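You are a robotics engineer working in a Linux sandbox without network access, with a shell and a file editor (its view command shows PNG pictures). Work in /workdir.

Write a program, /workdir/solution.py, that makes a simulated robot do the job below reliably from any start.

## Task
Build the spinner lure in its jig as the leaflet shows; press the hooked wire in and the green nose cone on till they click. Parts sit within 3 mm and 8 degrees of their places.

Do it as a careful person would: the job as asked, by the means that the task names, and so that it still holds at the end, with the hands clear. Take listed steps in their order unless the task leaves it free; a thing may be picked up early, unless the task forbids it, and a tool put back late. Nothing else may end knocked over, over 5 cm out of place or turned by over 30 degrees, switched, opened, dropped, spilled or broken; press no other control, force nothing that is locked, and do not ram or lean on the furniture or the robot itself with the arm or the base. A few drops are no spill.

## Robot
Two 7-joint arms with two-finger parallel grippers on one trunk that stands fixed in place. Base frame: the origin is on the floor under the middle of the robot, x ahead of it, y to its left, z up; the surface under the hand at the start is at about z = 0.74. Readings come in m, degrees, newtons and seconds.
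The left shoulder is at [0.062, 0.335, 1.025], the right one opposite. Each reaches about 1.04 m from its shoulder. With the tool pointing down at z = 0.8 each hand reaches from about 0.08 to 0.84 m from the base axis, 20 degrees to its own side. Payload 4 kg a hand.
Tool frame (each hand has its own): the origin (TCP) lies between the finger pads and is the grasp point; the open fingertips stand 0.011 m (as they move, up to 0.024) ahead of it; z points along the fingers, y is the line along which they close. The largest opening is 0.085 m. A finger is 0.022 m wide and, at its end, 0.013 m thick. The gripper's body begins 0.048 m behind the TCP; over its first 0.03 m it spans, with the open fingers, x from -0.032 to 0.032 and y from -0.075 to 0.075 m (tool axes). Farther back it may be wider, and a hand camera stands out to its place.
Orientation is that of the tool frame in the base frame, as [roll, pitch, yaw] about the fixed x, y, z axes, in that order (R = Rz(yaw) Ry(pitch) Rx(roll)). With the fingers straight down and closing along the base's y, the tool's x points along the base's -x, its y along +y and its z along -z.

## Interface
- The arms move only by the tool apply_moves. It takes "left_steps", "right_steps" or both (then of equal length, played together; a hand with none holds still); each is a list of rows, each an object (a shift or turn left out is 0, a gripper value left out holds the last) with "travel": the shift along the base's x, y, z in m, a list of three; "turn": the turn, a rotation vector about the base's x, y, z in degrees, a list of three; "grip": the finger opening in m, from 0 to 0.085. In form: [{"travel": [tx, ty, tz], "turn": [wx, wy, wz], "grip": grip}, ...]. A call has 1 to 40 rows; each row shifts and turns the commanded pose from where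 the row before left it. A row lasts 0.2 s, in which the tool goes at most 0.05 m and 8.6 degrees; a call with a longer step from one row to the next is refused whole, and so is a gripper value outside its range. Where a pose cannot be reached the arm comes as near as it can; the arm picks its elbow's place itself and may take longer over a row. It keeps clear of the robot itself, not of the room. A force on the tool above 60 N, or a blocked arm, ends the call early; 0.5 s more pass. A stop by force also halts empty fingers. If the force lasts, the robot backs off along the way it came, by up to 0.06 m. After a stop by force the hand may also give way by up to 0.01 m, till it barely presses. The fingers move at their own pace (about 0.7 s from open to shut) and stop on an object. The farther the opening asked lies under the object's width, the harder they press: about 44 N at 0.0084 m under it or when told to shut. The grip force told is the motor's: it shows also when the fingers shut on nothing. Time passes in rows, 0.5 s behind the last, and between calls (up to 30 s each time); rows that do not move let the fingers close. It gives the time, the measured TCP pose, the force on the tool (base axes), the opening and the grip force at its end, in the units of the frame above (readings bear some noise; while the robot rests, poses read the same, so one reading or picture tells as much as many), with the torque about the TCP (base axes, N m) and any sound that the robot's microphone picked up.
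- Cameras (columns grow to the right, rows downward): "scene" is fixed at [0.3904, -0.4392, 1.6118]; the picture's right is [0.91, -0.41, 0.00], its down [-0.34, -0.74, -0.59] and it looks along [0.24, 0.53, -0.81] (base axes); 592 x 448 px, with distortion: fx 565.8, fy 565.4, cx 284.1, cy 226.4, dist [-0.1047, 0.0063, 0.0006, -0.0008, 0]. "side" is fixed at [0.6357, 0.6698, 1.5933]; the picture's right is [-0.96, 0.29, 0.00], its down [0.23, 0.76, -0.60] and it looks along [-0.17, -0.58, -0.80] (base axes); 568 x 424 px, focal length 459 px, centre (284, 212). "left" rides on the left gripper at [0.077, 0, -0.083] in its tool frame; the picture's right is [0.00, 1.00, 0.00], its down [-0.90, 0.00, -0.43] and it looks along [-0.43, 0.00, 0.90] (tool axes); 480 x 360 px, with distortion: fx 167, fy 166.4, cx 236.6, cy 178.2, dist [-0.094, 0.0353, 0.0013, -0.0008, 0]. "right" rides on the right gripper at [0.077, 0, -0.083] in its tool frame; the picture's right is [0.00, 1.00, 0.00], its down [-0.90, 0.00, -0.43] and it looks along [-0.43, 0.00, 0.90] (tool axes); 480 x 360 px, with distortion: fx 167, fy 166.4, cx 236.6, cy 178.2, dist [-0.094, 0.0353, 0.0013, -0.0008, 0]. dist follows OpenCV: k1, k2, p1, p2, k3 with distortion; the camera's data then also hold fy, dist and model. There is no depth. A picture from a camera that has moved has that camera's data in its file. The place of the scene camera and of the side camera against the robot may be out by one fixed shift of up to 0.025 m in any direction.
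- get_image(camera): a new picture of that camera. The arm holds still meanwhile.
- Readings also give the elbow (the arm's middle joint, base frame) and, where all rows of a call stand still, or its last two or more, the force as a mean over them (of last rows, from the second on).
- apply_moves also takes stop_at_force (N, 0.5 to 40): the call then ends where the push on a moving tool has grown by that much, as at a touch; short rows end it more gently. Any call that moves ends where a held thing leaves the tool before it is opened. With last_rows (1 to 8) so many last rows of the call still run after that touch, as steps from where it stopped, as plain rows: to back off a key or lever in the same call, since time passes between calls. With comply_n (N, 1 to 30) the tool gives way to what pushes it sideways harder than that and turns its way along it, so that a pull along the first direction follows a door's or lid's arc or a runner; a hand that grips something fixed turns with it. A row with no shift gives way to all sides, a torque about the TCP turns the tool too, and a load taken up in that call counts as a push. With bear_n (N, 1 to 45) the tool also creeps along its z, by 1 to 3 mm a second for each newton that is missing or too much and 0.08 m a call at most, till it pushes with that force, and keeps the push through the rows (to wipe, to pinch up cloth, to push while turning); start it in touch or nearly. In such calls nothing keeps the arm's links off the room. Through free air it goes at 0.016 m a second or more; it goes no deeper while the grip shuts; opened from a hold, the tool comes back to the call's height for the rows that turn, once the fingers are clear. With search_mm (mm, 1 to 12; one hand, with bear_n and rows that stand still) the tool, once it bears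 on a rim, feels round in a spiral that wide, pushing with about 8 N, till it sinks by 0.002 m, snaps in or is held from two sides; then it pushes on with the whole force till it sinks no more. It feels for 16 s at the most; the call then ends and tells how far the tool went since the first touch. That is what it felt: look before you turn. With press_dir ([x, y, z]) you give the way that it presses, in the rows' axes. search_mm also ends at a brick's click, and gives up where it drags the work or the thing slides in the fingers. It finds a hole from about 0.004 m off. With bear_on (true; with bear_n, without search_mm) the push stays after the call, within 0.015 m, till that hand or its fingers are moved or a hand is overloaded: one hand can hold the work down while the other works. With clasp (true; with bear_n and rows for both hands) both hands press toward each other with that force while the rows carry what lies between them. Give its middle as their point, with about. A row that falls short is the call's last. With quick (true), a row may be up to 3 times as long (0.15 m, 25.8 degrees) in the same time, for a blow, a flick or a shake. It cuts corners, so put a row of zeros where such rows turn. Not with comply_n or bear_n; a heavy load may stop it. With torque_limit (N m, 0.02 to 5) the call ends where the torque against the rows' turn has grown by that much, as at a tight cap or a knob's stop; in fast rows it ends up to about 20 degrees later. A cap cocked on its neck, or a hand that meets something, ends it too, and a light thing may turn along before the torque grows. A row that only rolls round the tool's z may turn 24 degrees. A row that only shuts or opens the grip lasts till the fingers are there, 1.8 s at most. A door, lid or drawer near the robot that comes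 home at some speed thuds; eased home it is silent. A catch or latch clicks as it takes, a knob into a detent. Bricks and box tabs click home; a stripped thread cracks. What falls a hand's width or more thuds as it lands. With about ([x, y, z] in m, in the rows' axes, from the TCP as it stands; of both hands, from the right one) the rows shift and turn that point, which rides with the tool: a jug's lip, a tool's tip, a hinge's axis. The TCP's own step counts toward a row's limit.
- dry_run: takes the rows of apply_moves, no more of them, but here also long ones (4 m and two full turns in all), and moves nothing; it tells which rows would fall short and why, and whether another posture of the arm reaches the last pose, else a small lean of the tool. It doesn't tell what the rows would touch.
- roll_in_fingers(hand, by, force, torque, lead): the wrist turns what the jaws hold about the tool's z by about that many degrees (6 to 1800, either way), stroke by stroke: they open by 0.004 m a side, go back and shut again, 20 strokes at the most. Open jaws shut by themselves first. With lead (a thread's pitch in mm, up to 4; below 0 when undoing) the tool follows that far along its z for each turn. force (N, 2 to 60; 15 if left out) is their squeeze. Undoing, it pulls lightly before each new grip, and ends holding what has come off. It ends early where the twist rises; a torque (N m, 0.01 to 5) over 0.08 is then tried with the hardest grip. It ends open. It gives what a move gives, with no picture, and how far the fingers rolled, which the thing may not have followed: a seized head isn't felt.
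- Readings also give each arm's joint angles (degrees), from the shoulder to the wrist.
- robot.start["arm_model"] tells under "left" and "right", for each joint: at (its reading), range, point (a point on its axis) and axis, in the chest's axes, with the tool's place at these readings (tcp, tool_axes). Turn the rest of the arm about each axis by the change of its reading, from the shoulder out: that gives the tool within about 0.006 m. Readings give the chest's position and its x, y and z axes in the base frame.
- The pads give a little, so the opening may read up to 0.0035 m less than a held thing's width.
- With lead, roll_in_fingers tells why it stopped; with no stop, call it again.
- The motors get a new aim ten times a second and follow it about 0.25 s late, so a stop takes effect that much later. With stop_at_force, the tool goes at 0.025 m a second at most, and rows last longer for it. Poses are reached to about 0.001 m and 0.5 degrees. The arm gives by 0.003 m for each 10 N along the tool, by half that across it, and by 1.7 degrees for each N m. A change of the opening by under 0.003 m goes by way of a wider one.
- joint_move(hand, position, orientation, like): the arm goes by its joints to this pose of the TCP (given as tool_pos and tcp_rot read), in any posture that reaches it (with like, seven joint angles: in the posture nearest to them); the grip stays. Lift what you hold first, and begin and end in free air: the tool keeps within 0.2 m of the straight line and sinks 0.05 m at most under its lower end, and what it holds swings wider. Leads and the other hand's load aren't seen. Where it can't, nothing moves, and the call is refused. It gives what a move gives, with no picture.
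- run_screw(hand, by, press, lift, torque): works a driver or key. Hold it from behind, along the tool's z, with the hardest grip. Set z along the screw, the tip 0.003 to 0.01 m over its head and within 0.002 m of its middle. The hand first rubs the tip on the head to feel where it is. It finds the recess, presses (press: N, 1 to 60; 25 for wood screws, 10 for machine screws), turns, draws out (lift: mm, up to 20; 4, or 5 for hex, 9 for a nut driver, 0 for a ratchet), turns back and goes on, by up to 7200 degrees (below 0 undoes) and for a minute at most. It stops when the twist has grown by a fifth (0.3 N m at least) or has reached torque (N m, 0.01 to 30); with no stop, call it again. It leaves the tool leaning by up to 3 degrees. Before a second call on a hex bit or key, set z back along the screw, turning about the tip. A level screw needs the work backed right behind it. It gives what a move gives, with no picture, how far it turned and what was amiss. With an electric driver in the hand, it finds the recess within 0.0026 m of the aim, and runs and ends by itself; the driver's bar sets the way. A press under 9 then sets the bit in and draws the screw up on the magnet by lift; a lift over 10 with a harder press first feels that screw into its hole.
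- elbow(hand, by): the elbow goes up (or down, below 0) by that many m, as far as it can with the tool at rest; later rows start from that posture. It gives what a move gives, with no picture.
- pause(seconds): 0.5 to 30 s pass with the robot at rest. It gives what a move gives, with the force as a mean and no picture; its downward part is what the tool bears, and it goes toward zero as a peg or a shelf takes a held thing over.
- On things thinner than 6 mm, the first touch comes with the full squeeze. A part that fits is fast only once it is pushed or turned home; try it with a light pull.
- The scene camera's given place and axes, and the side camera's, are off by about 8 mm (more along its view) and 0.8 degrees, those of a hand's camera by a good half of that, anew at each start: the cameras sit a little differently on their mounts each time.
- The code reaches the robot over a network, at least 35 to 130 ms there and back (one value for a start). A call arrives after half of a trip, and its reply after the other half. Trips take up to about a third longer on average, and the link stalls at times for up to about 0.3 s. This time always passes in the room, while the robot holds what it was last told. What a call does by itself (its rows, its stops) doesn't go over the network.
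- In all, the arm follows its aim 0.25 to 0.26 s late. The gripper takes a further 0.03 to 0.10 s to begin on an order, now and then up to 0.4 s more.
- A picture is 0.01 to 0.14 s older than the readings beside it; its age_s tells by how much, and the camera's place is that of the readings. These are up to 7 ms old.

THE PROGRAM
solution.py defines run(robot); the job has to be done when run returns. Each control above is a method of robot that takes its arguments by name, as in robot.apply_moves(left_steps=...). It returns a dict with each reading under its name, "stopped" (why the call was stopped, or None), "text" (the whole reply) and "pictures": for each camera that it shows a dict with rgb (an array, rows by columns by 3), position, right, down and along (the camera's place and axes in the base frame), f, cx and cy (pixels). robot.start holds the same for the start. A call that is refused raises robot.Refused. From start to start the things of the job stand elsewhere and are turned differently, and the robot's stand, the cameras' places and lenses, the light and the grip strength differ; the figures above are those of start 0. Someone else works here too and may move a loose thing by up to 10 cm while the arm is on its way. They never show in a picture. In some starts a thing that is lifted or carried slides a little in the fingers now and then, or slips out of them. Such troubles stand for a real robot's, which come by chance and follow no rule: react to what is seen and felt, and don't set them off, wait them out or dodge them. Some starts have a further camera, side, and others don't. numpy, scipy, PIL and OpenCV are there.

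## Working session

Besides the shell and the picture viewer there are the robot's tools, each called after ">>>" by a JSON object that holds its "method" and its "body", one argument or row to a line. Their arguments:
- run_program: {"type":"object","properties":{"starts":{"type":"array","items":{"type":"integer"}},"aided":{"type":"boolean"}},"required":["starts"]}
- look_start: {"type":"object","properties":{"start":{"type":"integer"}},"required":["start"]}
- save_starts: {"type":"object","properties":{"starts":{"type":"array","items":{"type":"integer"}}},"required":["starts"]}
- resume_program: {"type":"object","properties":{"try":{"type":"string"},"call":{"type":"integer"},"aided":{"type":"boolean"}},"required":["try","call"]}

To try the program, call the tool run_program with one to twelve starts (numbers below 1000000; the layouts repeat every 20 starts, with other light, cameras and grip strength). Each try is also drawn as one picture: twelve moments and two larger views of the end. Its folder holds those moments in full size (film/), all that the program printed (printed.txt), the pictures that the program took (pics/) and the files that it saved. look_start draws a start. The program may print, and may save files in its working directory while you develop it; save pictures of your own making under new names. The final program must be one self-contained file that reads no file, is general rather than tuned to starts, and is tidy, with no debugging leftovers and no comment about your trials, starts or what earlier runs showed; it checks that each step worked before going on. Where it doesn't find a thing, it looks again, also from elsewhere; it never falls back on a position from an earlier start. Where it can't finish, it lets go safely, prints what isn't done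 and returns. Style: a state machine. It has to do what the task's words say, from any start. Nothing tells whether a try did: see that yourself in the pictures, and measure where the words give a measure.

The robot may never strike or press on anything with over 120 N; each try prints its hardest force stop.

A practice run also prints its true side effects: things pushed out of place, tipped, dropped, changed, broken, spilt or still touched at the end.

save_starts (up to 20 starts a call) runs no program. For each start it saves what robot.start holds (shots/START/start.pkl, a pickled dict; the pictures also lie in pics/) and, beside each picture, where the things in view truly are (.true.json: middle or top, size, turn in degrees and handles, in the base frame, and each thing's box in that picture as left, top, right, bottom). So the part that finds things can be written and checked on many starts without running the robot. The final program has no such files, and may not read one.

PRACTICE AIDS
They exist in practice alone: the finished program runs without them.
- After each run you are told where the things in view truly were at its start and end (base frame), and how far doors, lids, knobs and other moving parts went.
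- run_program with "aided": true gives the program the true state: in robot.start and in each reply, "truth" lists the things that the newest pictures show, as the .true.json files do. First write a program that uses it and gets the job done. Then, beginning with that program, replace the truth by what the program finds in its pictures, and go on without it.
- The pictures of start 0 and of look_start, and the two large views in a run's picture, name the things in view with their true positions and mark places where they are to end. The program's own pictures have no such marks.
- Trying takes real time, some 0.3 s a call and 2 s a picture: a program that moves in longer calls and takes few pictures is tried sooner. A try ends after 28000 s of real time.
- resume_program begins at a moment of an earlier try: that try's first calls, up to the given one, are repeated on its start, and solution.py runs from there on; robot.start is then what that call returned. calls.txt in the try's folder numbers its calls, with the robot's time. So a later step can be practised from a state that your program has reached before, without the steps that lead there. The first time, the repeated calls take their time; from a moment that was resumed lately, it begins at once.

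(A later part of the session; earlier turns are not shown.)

```bash
cd /workdir/dev; cat m_job.py
```

```text
# -------------------------------------------------------------------- the job

TABLE_Z = 0.74
WIRE_IN_JIG = Pose([0, BEND, 0.024], frame(UP, -EY))
HOVER, OPEN_FOR_WIRE = 0.015, 0.04
MOST_SETBACKS = 24


def seat_of(part):
    """A part's place on the finished lure, in the wire's frame."""
    below = PARTS[:PARTS.index(part)]
    return Pose([0, 0, COLLAR_HALF + 0.001 + 2 * sum(other.half for other in below) + part.half])


def about(heading, spread=25):
    return [heading, heading - spread, heading + spread]


class Builder:
    """The job as a state machine: each state is a method that returns the next, or None at the end."""

    def __init__(self, robot):
        self.room = Room(TABLE_Z)
        self.arms = self.left, self.right = Arm(robot, "left", self.room), Arm(robot, "right", self.room)
        self.left.other, self.right.other = self.right, self.left
        self.todo, self.places = [WIRE, *PARTS], {}
        self.tried, self.laid, self.doubts, self.setbacks = [], [], [], 0
        self.board = self.jig = self.leaflets = self.wire = self.ground = self.blades = None
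        self.cone_clicked = False
        self.views = {arm: [] for arm in self.arms}

    @property
    def thing(self):
        return self.todo[0]

    def run(self):
        state = self.find_workplace
        while state is not None:
            try:
                state = state()
            except (Trouble, ValueError, cv2.error) as trouble:
                print(f"Setback: {trouble}.")
                state = None if state in (self.give_up, self.finish) else self.again(self.recover)

    def again(self, state):
        """A state that repeats some work, as long as there have not been too many such."""
        self.setbacks += 1
        return state if self.setbacks <= MOST_SETBACKS else self.give_up

    # -- states that find things

    def find_workplace(self):
        """Look over the table from high up for the leaflets, the parts board and the jig."""
        self.room.put("low things", Pose([0.7, 0, TABLE_Z]), [1.1, 2.4, 0.14])
        self.room.put("tall things", Pose([0.9, 0, TABLE_Z]), [0.6, 2.4, 0.56])
        for arm in self.arms:
            if arm.open_view is None:
                self.views[arm].append(arm.look())
        for x, y, z in ((0.45, 0.3, 1.12), (0.38, 0.2, 1.05), (0.42, 0.45, 1.15)):
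            for arm, side in zip(self.arms, (1, -1)):
                arm.go(Pose([x, side * y, z], leaning(-90 * side, 25)))
                self.views[arm].append(arm.look())
            views = self.views[self.left] + self.views[self.right]
            board, jig, leaflets = find_board(views, TABLE_Z), find_jig(views, TABLE_Z), find_leaflets(views, TABLE_Z)
            if board and jig and leaflets:
                break
        else:
            raise Trouble("the board, the jig or the leaflet is not to be seen")
        self.board, self.room.boxes = board, {}
        self.room.put("parts", Pose([0.55, 0, TABLE_Z]), [0.8, 2.4, 0.08])
        self.note_jig(jig)
        self.note_leaflets(leaflets)
        return self.calibrate_hands

    def calibrate_hands(self):
        """Find from the board's edges how each hand's camera sits."""
        middle = self.board.p
        self.park(self.left)
        for offset, heading, slants in ((-0.13, 135, (0, 12)), (-0.1, 85, (32, 22)), (-0.15, 45, (8, 0))):
            self.views[self.right] += self.right.look_at(middle + offset * EY, (0.23, 0.27), about(heading, 15), slants, (10,))
        self.park(self.right)
        views = self.scan()
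        self.views[self.left] += views
        for arm in (self.right, self.left):
            board, misfit = calibrate(arm, self.views[arm], self.board)
            if misfit > 0.6:
                raise Trouble(f"the {arm.side} camera does not show the board's edges plainly")
        self.refit_leaflets(self.views[self.left] + self.views[self.right])
        self.note_board(board, views)
        return self.locate

    def locate(self):
        """Look closely at the next thing where it was last seen."""
        if self.thing not in self.places:
            return self.search
        guess, board = self.places[self.thing], self.board
        views = self.thing.inspect(self.left, guess, self.ground)
        if len(views) < 2:
            self.park(self.left)
            views += self.thing.inspect(self.right, guess, self.ground)
            self.park(self.right)
        if not views:
            return self.search
        if min(board_sides(views, board), default=1) < 0.3:
            self.survey()
            if norm(self.board.p - board.p) > 0.008:
                return self.again(self.locate)
        pose, plain = self.thing.fit(views, guess, self.ground)
        if plain < (0.7 if self.doubts_at(guess) else 1):
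            self.doubts.append(guess.p)
            return self.search
        self.places[self.thing] = pose
        if self.near_wire(0.008):
            return self.again(self.check)
        return self.pick if plain >= 1 or self.laid else self.set_aside

    def search(self):
        """Look for the next thing round its last place, then all over the table."""
        thing, last = self.thing, self.places.pop(self.thing, None)
        if last is not None and self.doubts_at(last) < 2:
            self.note_places([view for heading in (-90, -20, 50) for view in self.left.look_at(
                [*last.p[:2], TABLE_Z], (0.24, 0.28, 0.33), about(heading), (15, 5, 25), (15,))], [thing])
        if thing not in self.places:
            views = self.survey()
            if thing not in self.places or self.doubts_at(self.places[thing]) > 1:
                self.note_places(views + self.scan_wider(), [thing])
        if thing not in self.places:
            self.setbacks += 6
            raise Trouble(f"the {thing.name} is not to be seen")
        return self.again(self.locate)

    # -- states that take things

    def pick(self):
        """Take the next thing with the left hand, in a way that serves for fitting it."""
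        thing, pose = self.thing, self.places[self.thing]
        plan = self.handing_plan if thing is WIRE else self.threading_plan
        grasp = reachable(self.left, self.fresh(thing.grasps(self.room, pose, self.neighbours())),
                          5.5 + 1.5 * len(self.tried), lambda grasp: plan(self.held_by(grasp), grasp.q)[0])
        if grasp is None:
            return self.set_aside
        self.take(self.left, grasp)
        return self.hand_over if thing is WIRE else self.thread

    def set_aside(self):
        """Carry a thing that lies awkwardly to a free place on the board, and stand it up there."""
        grasps = self.fresh(self.thing.carrying_grasps(self.room, self.places[self.thing], self.neighbours()))
        for grasp in grasps:
            grasp.cost += layings(self.thing, self.held_by(grasp), grasp.narrowest)[0][0]
        for limit, arm in itertools.product((14, 40), self.arms):
            self.park(arm.other)
            grasp = reachable(arm, grasps, limit)
            if grasp is not None:
                self.take(arm, grasp)
                self.lay_down(arm)
                self.park(self.right)
                return self.again(self.locate)
        self.setbacks += 6
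        raise Trouble(f"the fingers have no way to the {self.thing.name}")

    def hand_over(self):
        """The right hand takes the wire by its tip, along its shaft."""
        left, right = self.arms
        _, offer, left_q, hold, right_q = self.handing_plan(left.held, left.q)
        if offer is None:
            raise Trouble("the hands cannot meet")
        left.go(left.tool_for(offer), left_q)
        right.grip(OPEN_FOR_WIRE)
        right.go((offer @ hold).moved(0.05 * offer.z), right_q)
        views = [left.look(), right.look()]
        right.shift(0.03 * frame(offer.z, UP)[:, 0])
        wire = self.refit_load(left, views + [right.look()])
        goal = wire @ hold
        right.settle(goal.moved(0.04 * wire.z))
        try:
            if not right.creep(right.aim.moved(-0.04 * wire.z), 0.004):
                raise Trouble("the right hand met something on its way to the wire")
            right.settle(goal)
            right.take(WIRE, wire, 2 * WIRE_RADIUS, 2 * WIRE_RADIUS)
        except Trouble:
            right.release(OPEN_FOR_WIRE)
            right.shift(0.05 * wire.z)
            raise
        left.release(left.gap + 0.024)
        left.shift(-0.06 * left.pose.z)
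        self.park(left, 0.0)
        return self.insert

    # -- states that build

    def insert(self):
        """Stand the wire in the jig's slot and press it in till it clicks."""
        left, right = self.arms
        depth = -WIRE_FOOT - WIRE_IN_JIG.p[2]
        for attempt in range(4):
            hover = (self.jig @ WIRE_IN_JIG).moved((depth + HOVER) * UP)
            if attempt == 0:
                right.go(right.tool_for(hover.moved(0.012 * UP)))
            right.settle(right.tool_for(hover))
            points = np.vstack([hover.out([[BEND, 0, -0.05], [0, 0, 0.04]]), self.jig.p])
            views = [view for side in (1, -1) for view in left.look_at(
                points, (0.16, 0.19), heading_of(hover.x) + side * np.array([40, 52, 28, 64]), (55, 45, 35))]
            self.refit_load(right, [right.look(), *views])
            if not self.refit_jig(views):
                continue
            seated = self.jig @ WIRE_IN_JIG
            right.settle(right.tool_for(seated.moved((depth + 0.003) * UP)))
            right.sounds.clear()
            if not right.shift(-0.012 * UP, 0.001, stop_at_force=4):
                right.shift((seated.p[2] + 0.004 - right.load.p[2]) * UP, 0.002, stop_at_force=7)
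            right.check_hold()
            if right.load.p[2] < seated.p[2] + 0.008 and self.press(right, 16):
                right.release(0.02)
                right.shift(0.06 * UP)
                self.note_wire(seated)
                return self.next_thing
            right.shift((hover.p[2] - right.load.p[2]) * UP, 0.005)
        raise Trouble("the wire does not click into the jig")

    def thread(self):
        """Bring the part over the wire's tip, and feel it onto the wire."""
        part, left = self.thing, self.left
        _, turned, q = self.threading_plan(left.held, left.q)
        if turned is None:
            raise Trouble(f"the {part.name} cannot be brought over the wire")

        def over_tip(height):
            return left.tool_for(self.wire @ Pose((WIRE_TIP + height + part.half) * UP, turned))

        left.carry(over_tip(2 * HOVER), q)
        for _ in range(3):
            left.settle(over_tip(HOVER))
            left.check_hold()
            views = self.watch(heading_of(left.pose.z) + 180) + [left.look()]
            if not self.refit_wire(views, seat_of(part).p[2] - part.half):
                self.park(self.right)
                return self.again(self.thread)
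            if angle(self.refit_load(left, views).z, UP) > 15:
                left.rise()
                return self.again(self.thread)
            left.settle(over_tip(0.0025), 0.3 * MM)
            left.sounds.clear()
            left.feel_down()
            left.check_hold()
            *aside, height = self.wire.into(left.load.p)
            if norm(aside) < 0.0035 and height - part.half < WIRE_TIP - 0.0035:
                return self.press_cone if part is CONE else self.slide_down
            left.shift((over_tip(HOVER).p[2] - left.pose.p[2]) * UP, 0.005)
        raise Trouble(f"the {part.name} does not go onto the wire")

    def slide_down(self):
        """Lower the threaded part along the wire, and let it go."""
        left, seat = self.left, self.wire @ seat_of(self.thing)
        if left.load.p[2] > seat.p[2] + 0.005:
            left.creep(left.aim.moved((seat.p[2] + 0.0015 - left.load.p[2]) * UP), 0.004, (4, 5, 7))
        self.let_go_at_wire()
        return self.check

    def press_cone(self):
        """Press the cone onto the wire's tip till it clicks."""
        self.cone_clicked = self.press(self.left, 18)
        self.let_go_at_wire()
        return self.check

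    def tamp_cone(self):
        """Press on the cone's top with shut fingers."""
        left, top = self.left, self.wire.out(seat_of(self.thing).p + (self.thing.half + 0.006) * UP)
        left.rise()
        left.grip(0)
        left.go(Pose(top + (tip_reach(0) + 0.04) * UP, leaning(heading_of(self.wire.x), 0)))
        left.settle(left.aim.moved(-0.025 * UP))
        left.sounds.clear()
        left.shift(-0.014 * UP, 0.001, stop_at_force=4)
        self.cone_clicked = self.press(left, 25)
        left.shift(0.05 * UP)
        if not self.cone_clicked:
            raise Trouble("the cone does not click")
        return self.check

    def check(self):
        """See that the part sits in its place on the wire."""
        part = self.thing
        pose = self.seated(part, [self.right.look(), self.left.look()])
        if pose is None:
            self.park(self.left, 0.0)
            views = self.watch(90) + [self.left.look()]
            self.refit_wire(views, seat_of(part).p[2] + part.half)
            pose = self.seated(part, views)
        if pose is None:
            self.park(self.right)
            return self.locate
        self.places[part] = pose
        if part is CONE and not self.cone_clicked:
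            return self.tamp_cone
        return self.check_blades if part.keyed else self.next_thing

    def check_blades(self):
        """See from above that the propeller, which spins freely on the wire, lies along the slot."""
        self.note_wire(self.wire)
        self.left.rise()
        views = self.left.look_at((self.wire @ seat_of(PROPELLER)).p, (0.16, 0.19), ALL_ROUND, (14, 24), (22, 10))
        self.blades = self.seated(PROPELLER, views + [self.right.look()])
        if self.blades is None:
            raise Trouble("the propeller is not to be seen on the wire")
        in_line = abs(self.skew(self.blades)) < 4 + min(self.setbacks / 4, 2.5)
        return self.next_thing if in_line else self.again(self.straighten)

    def straighten(self):
        """Close the fingers loosely round one of the propeller's blades, which turns it toward the slot's line."""
        left, skew = self.left, self.skew(self.blades)
        heading = heading_of(self.blades.x) - np.clip(skew + 1.5 * np.sign(skew), -30, 30)
        grasp = reachable(left, PROPELLER.guiding_grasps(Pose((self.wire @ seat_of(PROPELLER)).p, turn(UP, heading))), 12)
        if grasp is None:
            raise Trouble("the fingers have no way to the propeller's blades")
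        left.grip(grasp.opening)
        left.go(grasp.above, grasp.q)
        if left.creep(grasp.pose, 0.005):
            left.settle(grasp.pose)
            left.grip(grasp.width)
            left.grip(grasp.opening)
        left.line(grasp.above, 0.015)
        return self.check_blades

    def next_thing(self):
        print(f"The {self.thing.name} is in place.")
        self.places.pop(self.todo.pop(0), None)
        self.tried, self.laid, self.doubts, self.setbacks = [], [], [], 0
        self.left.rise()
        self.park(self.right)
        return self.locate if self.todo else self.finish

    # -- states that recover and end

    def recover(self):
        """Lay down what the hands hold, and take up the job again."""
        self.free_hands()
        if self.ground is None:
            return self.calibrate_hands if self.board else self.find_workplace
        for arm in self.arms:
            self.park(arm)
        if not self.todo:
            return self.finish
        return self.check if self.near_wire(0.03) else self.locate

    def give_up(self):
        print("Not done: " + ", ".join(f"fitting the {thing.name}" for thing in self.todo) + ".")
        self.free_hands()

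    def finish(self):
        print("The lure is built.")
        self.park(self.left)

    # -- what is known of the room

    def note_board(self, board, views):
        self.board, self.ground = board, Ground(board, self.jig, TABLE_Z)
        self.room.put("board", board.moved(-BOARD_SIZE[2] / 2 * UP), BOARD_SIZE + 0.001)
        self.room.put("holder", find_holder(views, board), HOLDER_SIZE + 0.002)
        self.note_places(views, self.todo)

    def note_leaflets(self, leaflets):
        self.leaflets = leaflets
        body = Pose(LEAFLET_LEAN @ (LEAFLET_SIZE * [0.5, 0, 0.5]), LEAFLET_LEAN)
        for number, leaflet in enumerate(leaflets):
            self.room.screen(f"leaflet {number}", leaflet @ body, LEAFLET_SIZE + 0.012)

    def note_jig(self, jig):
        self.jig = jig
        self.room.put("plate", jig.moved((PLATE_SIZE[2] / 2 - JIG_HEIGHT) * UP), PLATE_SIZE - 0.001)
        self.room.put("block", jig.moved(-JIG_HEIGHT / 2 * UP), [0.03, 0.06, JIG_HEIGHT])

    def note_wire(self, wire):
        self.wire = wire
        self.note_jig(wire @ WIRE_IN_JIG.inv())
        cone = 0.017 * self.cone_clicked
        self.room.put("hook", wire @ Pose([0.008, 0, 0.005]), [0.044, 0.028, 0.06])
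        self.room.put("shaft", wire.moved((0.075 + cone / 2) * UP), [0.02, 0.02, 0.08 + cone])
        if PROPELLER not in self.todo[1:]:
            self.room.put("blades", wire @ seat_of(PROPELLER), [0.06, 0.028, 0.022])

    def note_places(self, views, things):
        for thing in things:
            pose = thing.find(views, self.ground) if views else None
            if pose is not None:
                self.places[thing] = pose

    def neighbours(self):
        """Balls that cover the other loose things."""
        return np.vstack([np.zeros((0, 4))] + [balls_at(pose, thing.balls) for thing, pose in self.places.items()
                                               if thing is not self.thing])

    def seen_jig(self, views):
        """The jig's pose in new pictures, or None."""
        if not views:
            return None
        jig, seen = fit_jig(views, self.jig, 0.005)
        return jig if seen > 0.8 else find_jig(views, TABLE_Z)

    def refit_leaflets(self, views):
        self.note_leaflets([fit_leaflet(views, leaflet) for leaflet in self.leaflets])

    def refit_jig(self, views):
        """Measure the jig's place anew. Tells whether it was about where it had been."""
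        before, jig = self.jig, self.seen_jig(views)
        if jig is None:
            raise Trouble("the jig is not to be seen")
        self.note_jig(jig)
        return norm(jig.p - before.p) < 0.012

    def refit_wire(self, views, bare):
        """Measure the place of the standing wire, which is bare above a height. Tells whether it has about stayed."""
        before, jig = self.wire, self.seen_jig(views)
        wire, seen = fit_shaft(views, jig @ WIRE_IN_JIG if jig else before, bare + 0.002)
        if jig is None and seen < 0.5:
            raise Trouble("the wire in the jig is not to be seen")
        self.note_wire(wire)
        return norm(wire.p - before.p) < 0.012

    def refit_load(self, arm, views):
        """Measure anew how a hand holds its thing, where the pictures show it, and give the thing's pose."""
        arm.check_hold()
        arm.hold(arm.thing.fit_held(views, arm.load, arm.pose) or arm.load)
        return arm.load

    def seated(self, part, views):
        """The part's pose if the pictures show it in its place on the wire, else None."""
        seat = self.wire @ seat_of(part)
        pose = part.fit_seated(views, seat)
        return pose if pose and norm((pose.p - seat.p) * [1, 1, 0.5]) < 0.004 else None

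    def near_wire(self, within):
        """Whether the next part was last seen on the standing wire, or near it."""
        pose = self.places.get(self.thing)
        return bool(self.wire and pose and pose.p[2] > self.wire.p[2] and norm((pose.p - self.wire.p)[:2]) < within)

    def doubts_at(self, pose):
        """How often a close look has failed to show the next thing at a place."""
        return sum(norm((pose.p - doubt)[:2]) < 0.008 for doubt in self.doubts)

    def skew(self, pose):
        """By how many degrees a part on the wire is turned out of line with the slot."""
        return (heading_of(pose.x) - heading_of(self.wire.x) + 90) % 180 - 90

    # -- looking

    def scan(self):
        """Pictures of the board and of the table round it."""
        stops = ((0.13, -90, 17), (0, -90, 17), (-0.15, -90, 17), (-0.08, -25, 25), (0.08, 10, 0))
        return [view for offset, heading, slant in stops for view in self.left.look_at(
            self.board.p + offset * EY, (0.26, 0.3), about(heading, 12), (slant, slant / 2), (15,))] or [self.left.look()]

    def survey(self):
        """Find the board and the loose things anew, and give the pictures."""
        views = self.scan()
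        self.note_board(fit_board(views, find_board(views, TABLE_Z) or self.board), views)
        return views

    def scan_wider(self):
        """Pictures of the table round the jig and far from the board, by both hands."""
        views = []
        for arm, middle, shifts in ((self.left, self.board.p, itertools.product((-0.17, 0.2), (-0.12, 0.15))),
                                    (self.left, self.jig.p, ((0.12, 0.05), (-0.12, 0.05))),
                                    (self.right, self.jig.p, ((0.13, -0.03), (0, -0.15), (-0.13, -0.06)))):
            self.park(arm.other)
            for shift in shifts:
                views += arm.look_at([*(middle[:2] + shift), TABLE_Z], (0.26, 0.3), ALL_ROUND, (10, 25), (15,))
        self.park(self.right)
        return views

    def watch(self, heading):
        """Up to two pictures of the wire's tip by the right hand, from either side of a heading."""
        points = self.wire.out([[0, 0, WIRE_TIP], [0, 0, WIRE_TIP + 0.045], [0, 0, -0.04]])
        views = []
        for turns in ([38, 26, 50, 14, 0, -20, -40, -60, 70], [-76, -64, -52, -40, 64, 52, 40]):
            views += self.right.look_at(points, (0.17, 0.2), heading + np.array(turns), (60, 50, 40), (12, 22))
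            heading = heading_of(views[0].camera.z) if views else heading + 38
        return views

    # -- plans

    def fresh(self, grasps):
        """The grasps, with a higher cost for those like one that was tried."""
        for grasp, tried in itertools.product(grasps, self.tried):
            grasp.cost += 2 * (norm(grasp.pose.p - tried.p) < 0.012 and norm(turn_between(grasp.pose.R, tried.R)) < 25)
        return grasps

    def held_by(self, grasp):
        """How the hand would hold the next thing."""
        return self.thing.gripped(grasp.pose.inv() @ self.places[self.thing], grasp.narrowest)

    def handing_plan(self, held, near):
        """How to hand over a wire that is held like this: cost, wire pose, left posture, right hold and posture."""
        best = (np.inf, None, None, None, None)
        for heading, slant in itertools.product(about(-90), (45, 35, 55)):
            offer = Pose(self.jig.p + [0, 0.09, 0.085], frame(bearing(heading, slant), UP) @ frame(UP, -held.R[2]).T)
            left, right = self.left.imagined(self.left.q, 0.012), self.right.imagined(self.right.q, OPEN_FOR_WIRE)
            left.q, cost = left.posture(offer @ held.inv(), near=near)
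            if left.q is None or cost > best[0]:
                continue
            right.other = left
            for way in (1, -1):
                hold = Pose([0, 0, WIRE_TIP - 0.008], frame(-UP, way * EX))
                q, more = right.posture((offer @ hold).moved(0.05 * offer.z), 0.005)
                near = None if q is None else right.kin.refined(q, offer @ hold)
                if near is not None and right.clearance(near, reaching=True) > -0.008 and cost + more < best[0]:
                    best = (cost + more, offer, left.q, hold, q)
        return best

    def threading_plan(self, held, near):
        """How to thread a part that is held like this: cost, the part's axes on the wire, and the posture."""
        part, best = self.thing, (np.inf, None, None)
        lean = heading_of(self.wire.x) + heading_of(held.R[2])
        for yaw in (0, 180) if part.keyed else [heading - lean for heading in about(-90)]:
            turned = turn(UP, yaw)
            tool = self.wire @ Pose([0, 0, WIRE_TIP + 2 * HOVER + part.half], turned) @ held.inv()
            q, cost = self.left.posture(tool, 0.004, near, part.width)
            cost += (angle(level(lean + yaw), -EY) / 40) ** 2
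            if cost < best[0]:
                best = (cost, turned, q)
        return best

    # -- moves

    def park(self, arm, beyond=0.25):
        """Take a hand out of the other's way, to its own side of the workplace."""
        side, y = (1, self.board.p[1]) if arm is self.left else (-1, self.jig.p[1])
        for x, z in ((0.38, 1.0), (0.33, 1.08), (0.45, 1.12)):
            pose = Pose([x, y + side * beyond, z], leaning(-70 * side, 20))
            if norm(arm.pose.p - pose.p) < 0.01:
                return
            q, _ = arm.posture(pose, 0.02, arm.q)
            if q is not None:
                return arm.go(pose, q)

    def take(self, arm, grasp):
        """Come down on the next thing, shut the fingers on it and lift it."""
        thing, pose = self.thing, self.places[self.thing]
        arm.grip(grasp.opening)
        arm.go(grasp.above, grasp.q)
        seen = thing.fit_held([arm.look()], pose)
        if (seen is None or norm((seen.p - pose.p) * [1, 1, 0.4]) > 0.005) and not self.doubts_at(pose):
            self.doubts.append(pose.p)
            raise Trouble(f"the {thing.name} no longer lies where it was seen")
        self.tried.append(grasp.pose)
        if arm.creep(grasp.pose.moved(0.008 * UP), 0.005):
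            arm.settle(grasp.pose.moved(0.008 * UP))
            if not arm.creep(arm.aim.moved(-0.008 * UP), 0.002) or arm.force[2] > 1.8:
                arm.shift(0.0007 * UP)
        if norm(arm.pose.p - grasp.pose.p) > 0.003:
            raise Trouble(f"the fingers met something over the {thing.name}")
        arm.take(thing, pose, grasp.narrowest, grasp.width)
        arm.shift(0.06 * UP)
        arm.check_hold()

    def press(self, arm, most):
        """Press down in small steps till there is a click, and take the push off again. Tells whether there was."""
        for _ in range(24):
            if "snap" in arm.sounds or arm.force[2] > most:
                break
            arm.shift(-0.001 * UP)
        arm.shift((arm.pose.p[2] - arm.aim.p[2]) * UP)
        return "snap" in arm.sounds

    def let_go_at_wire(self):
        """Open the left hand and draw it back from the wire."""
        arm = self.left
        back = -level(heading_of(arm.pose.z))
        self.places[arm.thing] = arm.load
        arm.release(arm.gap + 0.016)
        arm.shift(0.03 * back + 0.012 * UP, 0.01)
        arm.shift(0.035 * back + 0.03 * UP)

    def free_hands(self):
        for arm in self.arms:
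            if arm.thing is not None:
                self.places[arm.thing] = arm.load
            if arm.thing is not None and not arm.has_hold():
                arm.release(arm.width + 0.012)
            arm.rise()
        for arm in self.arms:
            if arm.thing is not None:
                self.lay_down(arm)

    def free_spots(self, others):
        """Spots on the board and on the table beside the jig, each with a cost. What has not served costs more."""
        obstacles = np.vstack([others[:, :3], self.room.boxes["holder"][0].p])
        on_board = self.board.out(level_grid((-0.06, -0.11), (0.061, 0.071), 0, 0.03).reshape(-1, 3))
        on_table = level_grid(self.jig.p[:2] - [0, 0.15], self.jig.p[:2] + 0.16, TABLE_Z, 0.03).reshape(-1, 3)
        on_table = on_table[np.min(self.room.distances(on_table, ["parts"])[1:], 0) > 0.05]
        found = []
        for spots, cost in ((on_board, 0), (on_table, 4)):
            costs = cost + 100 * np.maximum(0.07 - norm(spots[:, None] - obstacles).min(1), 0)
            for laid in self.laid:
                costs += 3 * (norm(spots - laid) < 0.035) + 3 * (np.abs(spots[:, 2] - laid[2]) < MM)
            found += [(costs[i], spots[i]) for i in np.argsort(costs, kind="stable")[:18:3]]
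        return found

    def lay_down(self, arm):
        """Put the held thing on a free spot, as near as may be to how it should lie."""
        thing, others, lift = arm.thing, self.neighbours(), 0.045 * UP
        self.park(arm.other)

        def gets_down(q, pose):
            q = arm.kin.refined(q, pose.moved(-lift))
            return q is not None and arm.imagined(q, arm.gap).clearance(q, reaching=True) > 0.002

        for _ in range(3):
            options, spots = [], {}
            for (cost, tool), (more, spot), heading in itertools.product(layings(thing, arm.held, arm.gap)[:3],
                                                                         self.free_spots(others), ALL_ROUND):
                low = Pose(spot, turn(UP, heading)) @ tool
                if hand_room(low, [arm.gap + LET_GO], others) > 0.003:
                    options.append((3 * cost + more, low.moved(lift)))
                    spots[options[-1][1]] = spot
            above = arm.go_cheapest(options, 0.002, gets_down)
            if above is None:
                raise Trouble(f"there is no way to lay the {thing.name} down")
            self.laid.append(spots[above])
            if arm.creep(above.moved(0.008 * UP - lift), 0.005):
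                arm.shift(-0.0085 * UP, 0.001, stop_at_force=2.5)
                break
            arm.rise()
        self.places[thing] = arm.load
        arm.release(arm.gap + LET_GO)
        arm.shift(-0.015 * arm.pose.z, 0.005)
        arm.rise()


def run(robot):
    Builder(robot).run()
```

```bash
cd /workdir/dev; cat a_base.py b_motion.py
```

```text
import contextlib
import copy
import itertools

import numpy as np
import cv2
from scipy import ndimage
from scipy.optimize import least_squares
from scipy.spatial.transform import Rotation

MM = 0.001
EX, EY, UP = np.eye(3)


class Trouble(Exception):
    """A step did not work; the state machine decides how to go on."""


class NoWay(Trouble):
    """An arm has no free way to a pose, and has not moved."""


# ------------------------------------------------------------------ geometry

def unit(v):
    v = np.asarray(v, float)
    return v / np.maximum(np.linalg.norm(v, axis=-1, keepdims=True), 1e-12)


def norm(v):
    return np.linalg.norm(v, axis=-1)


def turn(axis, degrees):
    return Rotation.from_rotvec(unit(axis) * np.radians(degrees)).as_matrix()


def rotvec(v):
    return cv2.Rodrigues(np.asarray(v, float))[0]


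def turn_between(start, end):
    """The rotation vector, in degrees, that takes one orientation to another."""
    return Rotation.from_matrix(end @ start.T).as_rotvec(degrees=True)


def angle(a, b):
    return np.degrees(np.arccos(np.clip(np.sum(unit(a) * unit(b), -1), -1, 1)))


def swing(a, b):
    """The smallest rotation that takes direction a to direction b."""
    axis = np.cross(a, b)
    return turn(axis if norm(axis) > 1e-9 else across(a), angle(a, b))


def across(v):
    return unit(np.cross(v, EX if abs(unit(v)[0]) < 0.8 else EY))


def level(heading):
    return np.array([np.cos(np.radians(heading)), np.sin(np.radians(heading)), 0.0])


def bearing(heading, slant):
    """The direction that leans from straight up toward a heading."""
    return level(heading) * np.sin(np.radians(slant)) + UP * np.cos(np.radians(slant))


def heading_of(v):
    return np.degrees(np.arctan2(v[1], v[0]))


def frame(z, x):
    """Axes with this z, and with x as near as may be to the one given."""
    z = unit(z)
    y = unit(np.cross(z, x))
    return np.column_stack([np.cross(y, z), y, z])


def leaning(heading, tilt):
    """Tool axes with the fingers leaning toward a heading and the camera on that side."""
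    return turn(UP, heading) @ turn(EY, -tilt) @ np.diag([1.0, -1.0, -1.0])


class Pose:
    def __init__(self, p, R=None):
        self.p = np.array(p, float)
        self.R = np.eye(3) if R is None else np.array(R, float)

    def __matmul__(self, other):
        return Pose(self.out(other.p), self.R @ other.R)

    def inv(self):
        return Pose(-self.p @ self.R, self.R.T)

    def out(self, points):
        return np.asarray(points) @ self.R.T + self.p

    def into(self, points):
        return (np.asarray(points) - self.p) @ self.R

    def moved(self, shift):
        return Pose(self.p + shift, self.R)

    def nudged(self, step):
        """Shifted and turned about its own origin, both along the outer axes."""
        return Pose(self.p + step[:3], rotvec(step[3:6]) @ self.R)

    @property
    def x(self):
        return self.R[:, 0]

    @property
    def y(self):
        return self.R[:, 1]

    @property
    def z(self):
        return self.R[:, 2]


# ---------------------------------------------------------------- kinematics

WIDEST, ALL_ROUND = 0.085, range(-180, 180, 20)
LENS, LENS_DIP = Pose([0.077, 0, -0.083], frame([-0.43, 0, 0.903], EY)), 25.5
HAND_BALLS = np.array(
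    [[0, y, -0.05, 0.027] for y in (-0.05, 0.05)]
    + [[0, y, -0.072, 0.036] for y in (-0.02, 0.02)]
    + [[0, 0, z, 0.047] for z in (-0.11, -0.15, -0.19, -0.23, -0.27)]
    + [[0.079, 0, -0.092, 0.024], [0.055, 0, -0.115, 0.018], [-0.058, 0, -0.10, 0.025]]
    + [[0.058, y, -0.165, 0.028] for y in (-0.028, 0.028)])


def tip_reach(gap):
    """How far the fingertips stand ahead of the TCP at an opening."""
    return np.interp(gap, [0, 0.02, 0.04, 0.06, 0.085], [0.024, 0.0235, 0.022, 0.0185, 0.011])


def hand_balls(gap):
    """Balls (x, y, z, radius) in the tool frame that cover the hand, the first four its fingers' ends."""
    fingers = [[0, side * (gap / 2 + out), tip_reach(gap) - back, radius]
               for back, out, radius in ((0.009, 0.005, 0.012), (0.027, 0.006, 0.013), (0.052, 0.012, 0.018))
               for side in (-1, 1)]
    return np.vstack([fingers, HAND_BALLS])


def finger_boxes(gap):
    """The middles of both fingers' ends in the tool frame, and their half size."""
    return (np.array([[0, side * (gap / 2 + 0.0065), tip_reach(gap) - 0.02] for side in (-1, 1)]),
            np.array([0.011, 0.0065, 0.02]))


def spin(axis, angles):
    """Rotations by many angles (radians) about one axis."""
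    k = np.cross(np.eye(3), axis)
    angles = np.asarray(angles)[..., None, None]
    return np.eye(3) + np.sin(angles) * k + (1 - np.cos(angles)) * (k @ k)


def zyz(R, sign):
    return (np.arctan2(sign * R[..., 1, 2], sign * R[..., 0, 2]),
            sign * np.arccos(np.clip(R[..., 2, 2], -1, 1)),
            np.arctan2(sign * R[..., 2, 1], -sign * R[..., 2, 0]))


class Kinematics:
    """One arm: where its links are at given joint angles, and which angles reach a pose."""

    def __init__(self, model, chest):
        self.at = np.array(model["at"])
        self.low, self.high = np.array(model["range"]).T
        self.points = chest.out(model["point"])
        self.axes = unit(np.array(model["axis"]) @ chest.R.T)
        x, _, z = np.array(model["tool_axes"])
        self.tool = chest @ Pose(model["tcp"], frame(z, x))
        points, axes, tcp, R = (a[0] for a in self.forward(np.zeros(7)))
        self.signs = np.sign([a[2] if i % 2 == 0 else a[1] for i, a in enumerate(axes)])
        self.shoulder = np.array([*points[0, :2], points[1, 2]])
        self.upper, self.fore, self.hand = np.diff([*points[[1, 3, 5], 2], tcp[2]])
        self.upright = R

    def forward(self, q):
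        q = np.atleast_2d(q)
        R, p = np.tile(np.eye(3), (len(q), 1, 1)), np.zeros((len(q), 3))
        points, axes = [], []
        for point, axis, change in zip(self.points, self.axes, np.radians(q - self.at).T):
            points.append(R @ point + p)
            axes.append(R @ axis)
            R = R @ spin(axis, change)
            p = points[-1] - R @ point
        return np.stack(points, 1), np.stack(axes, 1), R @ self.tool.p + p, R @ self.tool.R

    def pose(self, q):
        _, _, p, R = self.forward(q)
        return Pose(p[0], R[0])

    def balls(self, q, carried):
        """Balls that cover the arm and what it carries, for each row of joint angles."""
        points, _, p, R = self.forward(q)
        links = [points[:, a] + t * (points[:, a + 2] - points[:, a])
                 for a in (1, 3) for t in (0.2, 0.4, 0.6, 0.8, 1.0)]
        centres = np.concatenate([p[:, None] + carried[:, :3] @ R.transpose(0, 2, 1), np.stack(links, 1)], 1)
        return centres, np.r_[carried[:, 3], np.full(len(links), 0.06)]

    def postures(self, pose):
        """Joint angles that about reach a pose, with a cost for each, the easiest first."""
        reach = pose.p - self.hand * pose.z - self.shoulder
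        length = norm(reach)
        bend = (length ** 2 - self.upper ** 2 - self.fore ** 2) / (2 * self.upper * self.fore)
        if not -0.75 < bend < 0.92:
            return np.zeros((0, 7)), np.zeros(0)
        bend = np.arccos(bend)
        swivel = np.arange(-80.0, 81.0, 8.0)
        along = (self.upper ** 2 - self.fore ** 2 + length ** 2) / (2 * length)
        raised = spin(unit(reach), np.radians(swivel)) @ frame(reach, UP)[:, 0]
        elbow = along * unit(reach) + np.sqrt(self.upper ** 2 - along ** 2) * raised
        hinge = unit(np.cross(elbow, reach))
        upper = np.stack([np.cross(hinge, unit(elbow)), hinge, unit(elbow)], -1)
        wrist = (upper @ spin(EY, bend)).transpose(0, 2, 1) @ pose.R @ self.upright.T
        q = np.vstack([np.stack([*zyz(upper, 1), np.full(len(swivel), bend), *zyz(wrist, sign)], -1)
                       for sign in (1, -1)])
        q = np.degrees(q) * self.signs
        margin = np.minimum(q - self.low, self.high - q)
        outward = -20 * np.sign(self.shoulder[1])
        cost = (np.sum(np.clip(1 - margin / 35, 0, None) ** 2, 1) * 3
                + 3 * np.clip(1 - np.abs(q[:, 5]) / 35, 0, None) ** 2
                + 2 * np.clip(1 - np.abs(q[:, 1]) / 20, 0, None) ** 2
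                + ((np.tile(swivel, 2) - outward) / 60) ** 2)
        order = [i for i in np.argsort(cost) if margin[i].min() > 7]
        return q[order], cost[order]

    def refined(self, q, pose):
        """The joint angles near q that reach the pose exactly, or None."""
        q = np.array(q, float)
        for _ in range(12):
            points, axes, p, R = (a[0] for a in self.forward(q))
            error = np.r_[pose.p - p, 0.3 * np.radians(turn_between(R, pose.R))]
            if norm(error) < 0.3 * MM:
                return q if np.all((q > self.low + 3) & (q < self.high - 3)) else None
            J = np.vstack([np.cross(axes, p - points).T, 0.3 * axes.T])
            q += np.degrees(J.T @ np.linalg.solve(J @ J.T + 1e-4 * np.eye(6), error))
        return None


# ------------------------------------------------------------------ obstacles

def box_distance(local, half):
    over = np.abs(local) - half
    return norm(np.maximum(over, 0)) + np.minimum(over.max(-1), 0)


def behind_box(eye, points, pose, half):
    """Which points a box hides from an eye."""
    start, way = pose.into(eye), (points - eye) @ pose.R + 1e-9
    ends = (-half - start) / way, (half - start) / way
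    return np.maximum(np.minimum(*ends).max(-1), 0) < np.minimum(np.maximum(*ends).min(-1), 1)


def balls_at(pose, balls):
    return np.column_stack([pose.out(balls[:, :3]), balls[:, 3]])


class Room:
    """What the arms have to keep clear of: the table, and boxes that stand on it."""

    def __init__(self, table_z):
        self.table_z = table_z
        self.boxes, self.screens = {}, {}

    def put(self, name, pose, size):
        self.boxes[name] = (pose, np.asarray(size) / 2)

    def distances(self, points, skip=()):
        """How far points are from the table and from each box."""
        return [points[..., 2] - self.table_z] + [box_distance(pose.into(points), half)
                                                  for name, (pose, half) in self.boxes.items() if name not in skip]

    def distance(self, points, skip=()):
        return np.min(self.distances(points, skip), 0)

    def near(self, point, within):
        """The room with no more than its solid things near a point."""
        room = copy.copy(self)
        room.boxes = {name: (pose, half) for name, (pose, half) in self.boxes.items()
                      if name != "parts" and box_distance(pose.into(point), half) < within}
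        return room

    def hides(self, eye, point):
        """Whether a point lies behind the jig or the board's wooden block."""
        return any(behind_box(eye, point, pose, half) and box_distance(pose.into(point), half) > 0
                   for name, (pose, half) in self.boxes.items() if name in ("plate", "block", "holder"))

    def screen(self, name, pose, size):
        self.put(name, pose, size)
        self.screens[name] = self.boxes[name]


# --------------------------------------------------------------------- motion

class Arm:
    """One arm with its gripper: planned moves, straight moves and the latest readings."""

    def __init__(self, robot, side, room):
        start = robot.start
        self.robot, self.side, self.room, self.other = robot, side, room, None
        chest = Pose(start["chest position"], np.array(start["chest axes"]).T)
        self.kin = Kinematics(start["arm_model"][side], chest)
        self.thing, self.held, self.width, self.dropped = None, None, 0, False
        self.lens, self.open_view, self.sounds = LENS, None, []
        self.read(start)
        self.aim = self.pose

    def read(self, reply):
        side = self.side
        self.reply = reply
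        self.sounds.append(str(reply.get("heard")))
        self.dropped |= "left the tool" in str(reply.get("stopped"))
        self.pose = Pose(reply[side + "_tool_pos"],
                         Rotation.from_euler("xyz", reply[side + "_tcp_rot"], degrees=True).as_matrix())
        self.q = np.array(reply[side + "_joint angles"])
        self.gap = reply[side + "_finger_gap"]
        self.force = np.array(reply[side + "_wrist_force"])
        return reply

    def imagined(self, q, gap):
        """This arm, with empty fingers, at other joint angles."""
        arm = copy.copy(self)
        arm.q, arm.gap, arm.thing = q, gap, None
        return arm

    def hold(self, pose):
        """Note that the held thing is now at this pose."""
        self.held = self.pose.inv() @ pose

    @property
    def load(self):
        """Where the held thing is."""
        return self.pose @ self.held

    def tool_for(self, pose):
        """The tool's pose that puts the held thing at a pose."""
        return pose @ self.held.inv()

    def balls(self, q, gap=None):
        carried = [] if self.thing is None else [balls_at(self.held, self.thing.balls[::3])]
        return self.kin.balls(q, np.vstack([hand_balls(self.gap if gap is None else gap), *carried]))

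    def shape(self):
        """Balls that cover this arm where it now is, and boxes for its fingers' ends."""
        centres, radii = self.kin.balls(self.q, hand_balls(self.gap)[4:])
        middles, half = finger_boxes(self.gap)
        return (np.column_stack([centres[0] + self.pose.p - self.kin.pose(self.q).p, radii]),
                [(self.pose @ Pose(middle), half + 1.2 * MM) for middle in middles])

    def clearances(self, q, gap=None, reaching=False):
        """The room left to each obstacle at each row of joint angles; reaching, the hand may go among the parts."""
        centres, radii = self.balls(q, gap)
        others, other_radii = self.other.balls(self.other.q)
        to_arm = (norm(centres[:, :, None] - others[0]) - other_radii).min(-1) - 0.01
        posts = ([-0.02, 0], 2.0, 0.06), (self.kin.shoulder[:2], 1.0, 0.06), (self.other.kin.shoulder[:2], 1.13, 0.085)
        to_post = np.min([norm(centres[..., :2] - foot) - radius + (centres[..., 2] > top) for foot, top, radius in posts], 0)
        to_room = self.room.distances(centres, ("parts",) if reaching else ())
        return (np.stack([to_arm, to_post, *to_room], 1) - radii)[..., 4 * reaching:].min(-1)

    def clearance(self, q, gap=None, reaching=False):
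        return self.clearances(q, gap, reaching).min()

    def posture(self, pose, margin=0.008, near=None, gap=None):
        """The easiest free posture for a pose, and its cost; (None, inf) where there is none."""
        options, costs = self.kin.postures(pose)
        if near is not None and len(options):
            costs = costs + norm(options - near) / 120
        for i in np.argsort(costs)[:12]:
            q = self.kin.refined(options[i], pose)
            if q is not None and self.clearance(q, gap) > margin:
                return q, costs[i]
        return None, np.inf

    def is_free(self, stops, widest, margin):
        """Whether a way keeps a margin to all things, and (seen from above) within a width of the straight line."""
        q = np.vstack([np.linspace(a, b, 3 + int(np.abs(b - a).max() / 2)) for a, b in zip([self.q, *stops], stops)])
        tcp = self.kin.forward(q)[2]
        if norm((tcp[:, None] - np.linspace(tcp[0], tcp[-1], 20))[..., :2]).min(1).max() > widest:
            return False
        free, needed = self.clearances(q), margin
        for end in (0, -1):
            far = norm(tcp - tcp[end])[:, None]
            needed = np.minimum(needed, free[end] + 0.1 * far + np.clip(-free[end], 0, 0.5 * far) - 0.003)
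        return bool(np.all(free > needed))

    def detours(self, goal):
        """Lists of joint angles to pass through on the way to a goal, the plainest first."""
        start, end = self.kin.pose(self.q).p, self.kin.pose(goal).p

        def via(share, rise, back):
            q, place = self.q + share * (goal - self.q), start + share * (end - start)
            axes, inward = self.kin.pose(q).R, unit((self.kin.shoulder - place) * [1, 1, 0]) * (self.thing is None)
            return self.kin.refined(q, Pose(place + rise * (UP + 0.4 * inward) - back * axes[:, 2], axes))

        yield []
        for room in (0, 0.04, 0.08, 0.14, 0.22):
            for shares in ([0.5], [0], [1], [0, 1], [0.25, 0.5, 0.75], [0, 0.25, 0.5, 0.75, 1]):
                for back in (0, room):
                    yield [via(share, room - back, back) for share in shares]
        random = np.random.default_rng(0)
        for rise, back in ((0.08, 0), (0, 0.08)):
            first, last = ([] if q is None else [q] for q in (via(0, rise, back), via(1, rise, back)))
            for _ in range(80):
                q = self.q + random.uniform(0.2, 0.8) * (goal - self.q) + random.normal(0, 25, 7)
                q = np.clip(q, self.kin.low + 15, self.kin.high - 15)
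                if self.clearance(q) > 0.03:
                    yield [*first, q, *last]

    def route(self, goal, margin):
        """Joint angles to pass through on a free way to the goal. A load is not swung wide if that can be helped."""
        for widest in (np.inf,) if self.thing is None else (0.05, np.inf):
            for stops in self.detours(goal):
                if all(q is not None for q in stops) and self.is_free([*stops, goal], widest, margin):
                    return [*stops, goal]
        raise NoWay(f"the {self.side} arm has no free way")

    def go(self, pose, q=None, margin=0.025):
        """Go to a pose by the joints, along a way that is free."""
        if q is None:
            q, _ = self.posture(pose, near=self.q)
        if q is None:
            raise NoWay(f"the {self.side} arm does not reach {np.round(pose.p, 3)}")
        stops = self.route(q, margin)
        for stop in stops:
            self.joint_leg(stop, pose if stop is stops[-1] else self.kin.pose(stop))

    def carry(self, pose, q):
        """Take a small load to a pose, keeping it low over the table for the level part of the way."""
        goal = (pose @ self.held).p
        way = (self.load.p - goal) * [1, 1, 0]
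        if norm(way) > 0.15:
            low = pose.moved(0.11 * unit(way) + (self.room.table_z + 0.08 - goal[2]) * UP)
            low_q = self.kin.refined(q, low)
            if low_q is not None and self.clearance(low_q) > 0.012:
                with contextlib.suppress(NoWay):
                    self.go(low, low_q, 0.012)
        self.go(pose, q)

    def go_cheapest(self, options, margin, suits=lambda q, pose: True):
        """Go to the cheapest of some poses, each given with a cost. Gives that pose, or None if there is no way."""
        ranked, blocked = [], 0
        for cost, pose in options:
            postures, costs = self.kin.postures(pose)
            if len(costs):
                ranked.append((cost + (costs + norm(postures - self.q) / 120).min(), pose))
        for _, pose in sorted(ranked, key=lambda option: option[0])[:150]:
            q, _ = self.posture(pose, margin, self.q)
            if q is not None and suits(q, pose) and blocked < 6:
                try:
                    self.go(pose, q)
                    return pose
                except NoWay:
                    blocked += 1
        return None

    def joint_leg(self, q, pose, depth=0):
        """One joint move, halved where the tool would stray far from a straight line."""
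        tcp = self.kin.forward(self.q + np.linspace(0, 1, 9)[:, None] * (q - self.q))[2]
        strays = norm(tcp - np.linspace(tcp[0], tcp[-1], 9)).max() > 0.15
        sinks = tcp[:, 2].min() < min(tcp[0, 2], tcp[-1, 2]) - 0.035
        if depth >= 3 or not (strays or sinks):
            try:
                reply = self.read(self.robot.joint_move(
                    hand=self.side, position=pose.p.tolist(), like=q.tolist(),
                    orientation=Rotation.from_matrix(pose.R).as_euler("xyz", degrees=True).tolist()))
                self.aim = self.pose if reply["stopped"] else pose
                if norm(self.pose.p - pose.p) > 0.01:
                    raise Trouble(f"the {self.side} arm was stopped: {reply['stopped']}")
                return
            except self.robot.Refused as refusal:
                if depth >= 3:
                    raise Trouble(f"the {self.side} arm's move was refused: {refusal}")
        middle = (self.q + q) / 2
        self.joint_leg(middle, self.kin.pose(middle), depth + 1)
        self.joint_leg(q, pose, depth + 1)

    def rows(self, rows, **options):
        try:
            return self.read(self.robot.apply_moves(**{self.side + "_steps": rows}, **options))
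        except self.robot.Refused as refusal:
            raise Trouble(f"the {self.side} arm's move was refused: {refusal}")

    def line(self, pose, step=0.03, **options):
        """Go straight to a pose. Tells whether the move was stopped on the way."""
        shift, rotation = pose.p - self.aim.p, turn_between(self.aim.R, pose.R)
        count = int(min(40, max(1, np.ceil(norm(shift) / step), np.ceil(norm(rotation) / 6))))
        reply = self.rows([{"travel": (shift / count).tolist(), "turn": (rotation / count).tolist()}] * count,
                          **options)
        arrived = not reply["stopped"] and norm(self.pose.p - pose.p) < 0.012
        self.aim = pose if arrived else self.pose
        return not arrived

    def shift(self, by, step=0.03, **options):
        return self.line(self.aim.moved(by), step, **options)

    def creep(self, pose, step, forces=(3.5, 5)):
        """Go straight to a pose, pushing with no more than each force in turn. Tells whether the tool got there."""
        return any(not self.line(pose, step, stop_at_force=force) for force in forces)

    def settle(self, pose, within=0.4 * MM, tries=4):
        """Correct the aim till the tool is measured to be at a pose."""
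        for _ in range(tries):
            rotation = turn_between(self.pose.R, pose.R)
            if norm(pose.p - self.pose.p) < within and norm(rotation) < 0.6:
                return
            self.line(self.aim.nudged([*(pose.p - self.pose.p), *np.radians(rotation) * (norm(rotation) > 0.3)]))

    def feel_down(self):
        """Bear down lightly, feel round till the load sinks, follow it down, and take the push off again."""
        self.rows([{}], bear_n=4, search_mm=3, press_dir=[0, 0, -1])
        self.aim = self.pose
        self.shift(0.0003 * max(self.force[2], 0) * UP)

    def grip(self, opening):
        self.rows([{"grip": float(np.clip(opening, 0, WIDEST))}])

    def take(self, thing, pose, narrowest, widest):
        """Shut the fingers on a thing at this pose, whose width in the grip should lie between two bounds."""
        self.grip(0)
        self.thing, self.held = thing, thing.gripped(self.pose.inv() @ pose, self.gap)
        self.width, self.dropped = max(self.gap, narrowest), False
        if not max(narrowest - 0.002, 0.5 * narrowest - 0.0007) < self.gap < widest + 0.002:
            raise Trouble(f"the {self.side} hand has no proper hold of the {thing.name}")

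    def has_hold(self):
        return self.thing is not None and not self.dropped and self.gap > 0.6 * self.width - 0.0008

    def check_hold(self):
        if not self.has_hold():
            raise Trouble(f"the {self.thing.name} has left the {self.side} hand")

    def release(self, opening):
        self.grip(opening)
        self.thing = None

    def rise(self):
        """Go straight up till the hand is well clear of the room."""
        for _ in range(5):
            centres, radii = self.balls(self.q)
            if (self.room.distance(centres) - radii).min() > 0.015 or self.shift(0.03 * UP, stop_at_force=6):
                return

    def look(self):
        view = View(self.robot.get_image(camera=self.side)["pictures"][self.side], self)
        if self.open_view is None:
            self.open_view = view
        return view

    def look_at(self, points, distances, headings, slants, rises=(5, 18, -8)):
        """A list with a picture of some points, empty where the arm can take none.

        The camera looks toward a heading, a slant off straight down, and has the first point
        a rise above the picture's middle. What is listed first is preferred.
        """
        if self.gap < WIDEST - 0.004:
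            self.grip(WIDEST)
        points, hand, options = np.atleast_2d(points), hand_balls(WIDEST), []
        for ranked in itertools.product(*map(enumerate, (distances, headings, slants, rises))):
            ranks, (distance, heading, slant, rise) = zip(*ranked)
            axes = leaning(heading, slant + LENS_DIP - rise)
            eye = points[0] + distance * bearing(heading + 180, slant)
            tool = Pose(eye - axes @ self.lens.p, axes)
            free = (self.room.distance(tool.out(hand[:, :3])) - hand[:, 3]).min()
            if free > 0.01 and self.open_view.from_tool(tool).sees(points, 8).all():
                cost = np.dot(ranks, [1, 0.5 * (headings is not ALL_ROUND), 0.8, 0.2]) + 4 * self.room.hides(eye, points[0])
                options.append((cost, tool))
        return [self.look()] if self.go_cheapest(options, 0.01) else []
```

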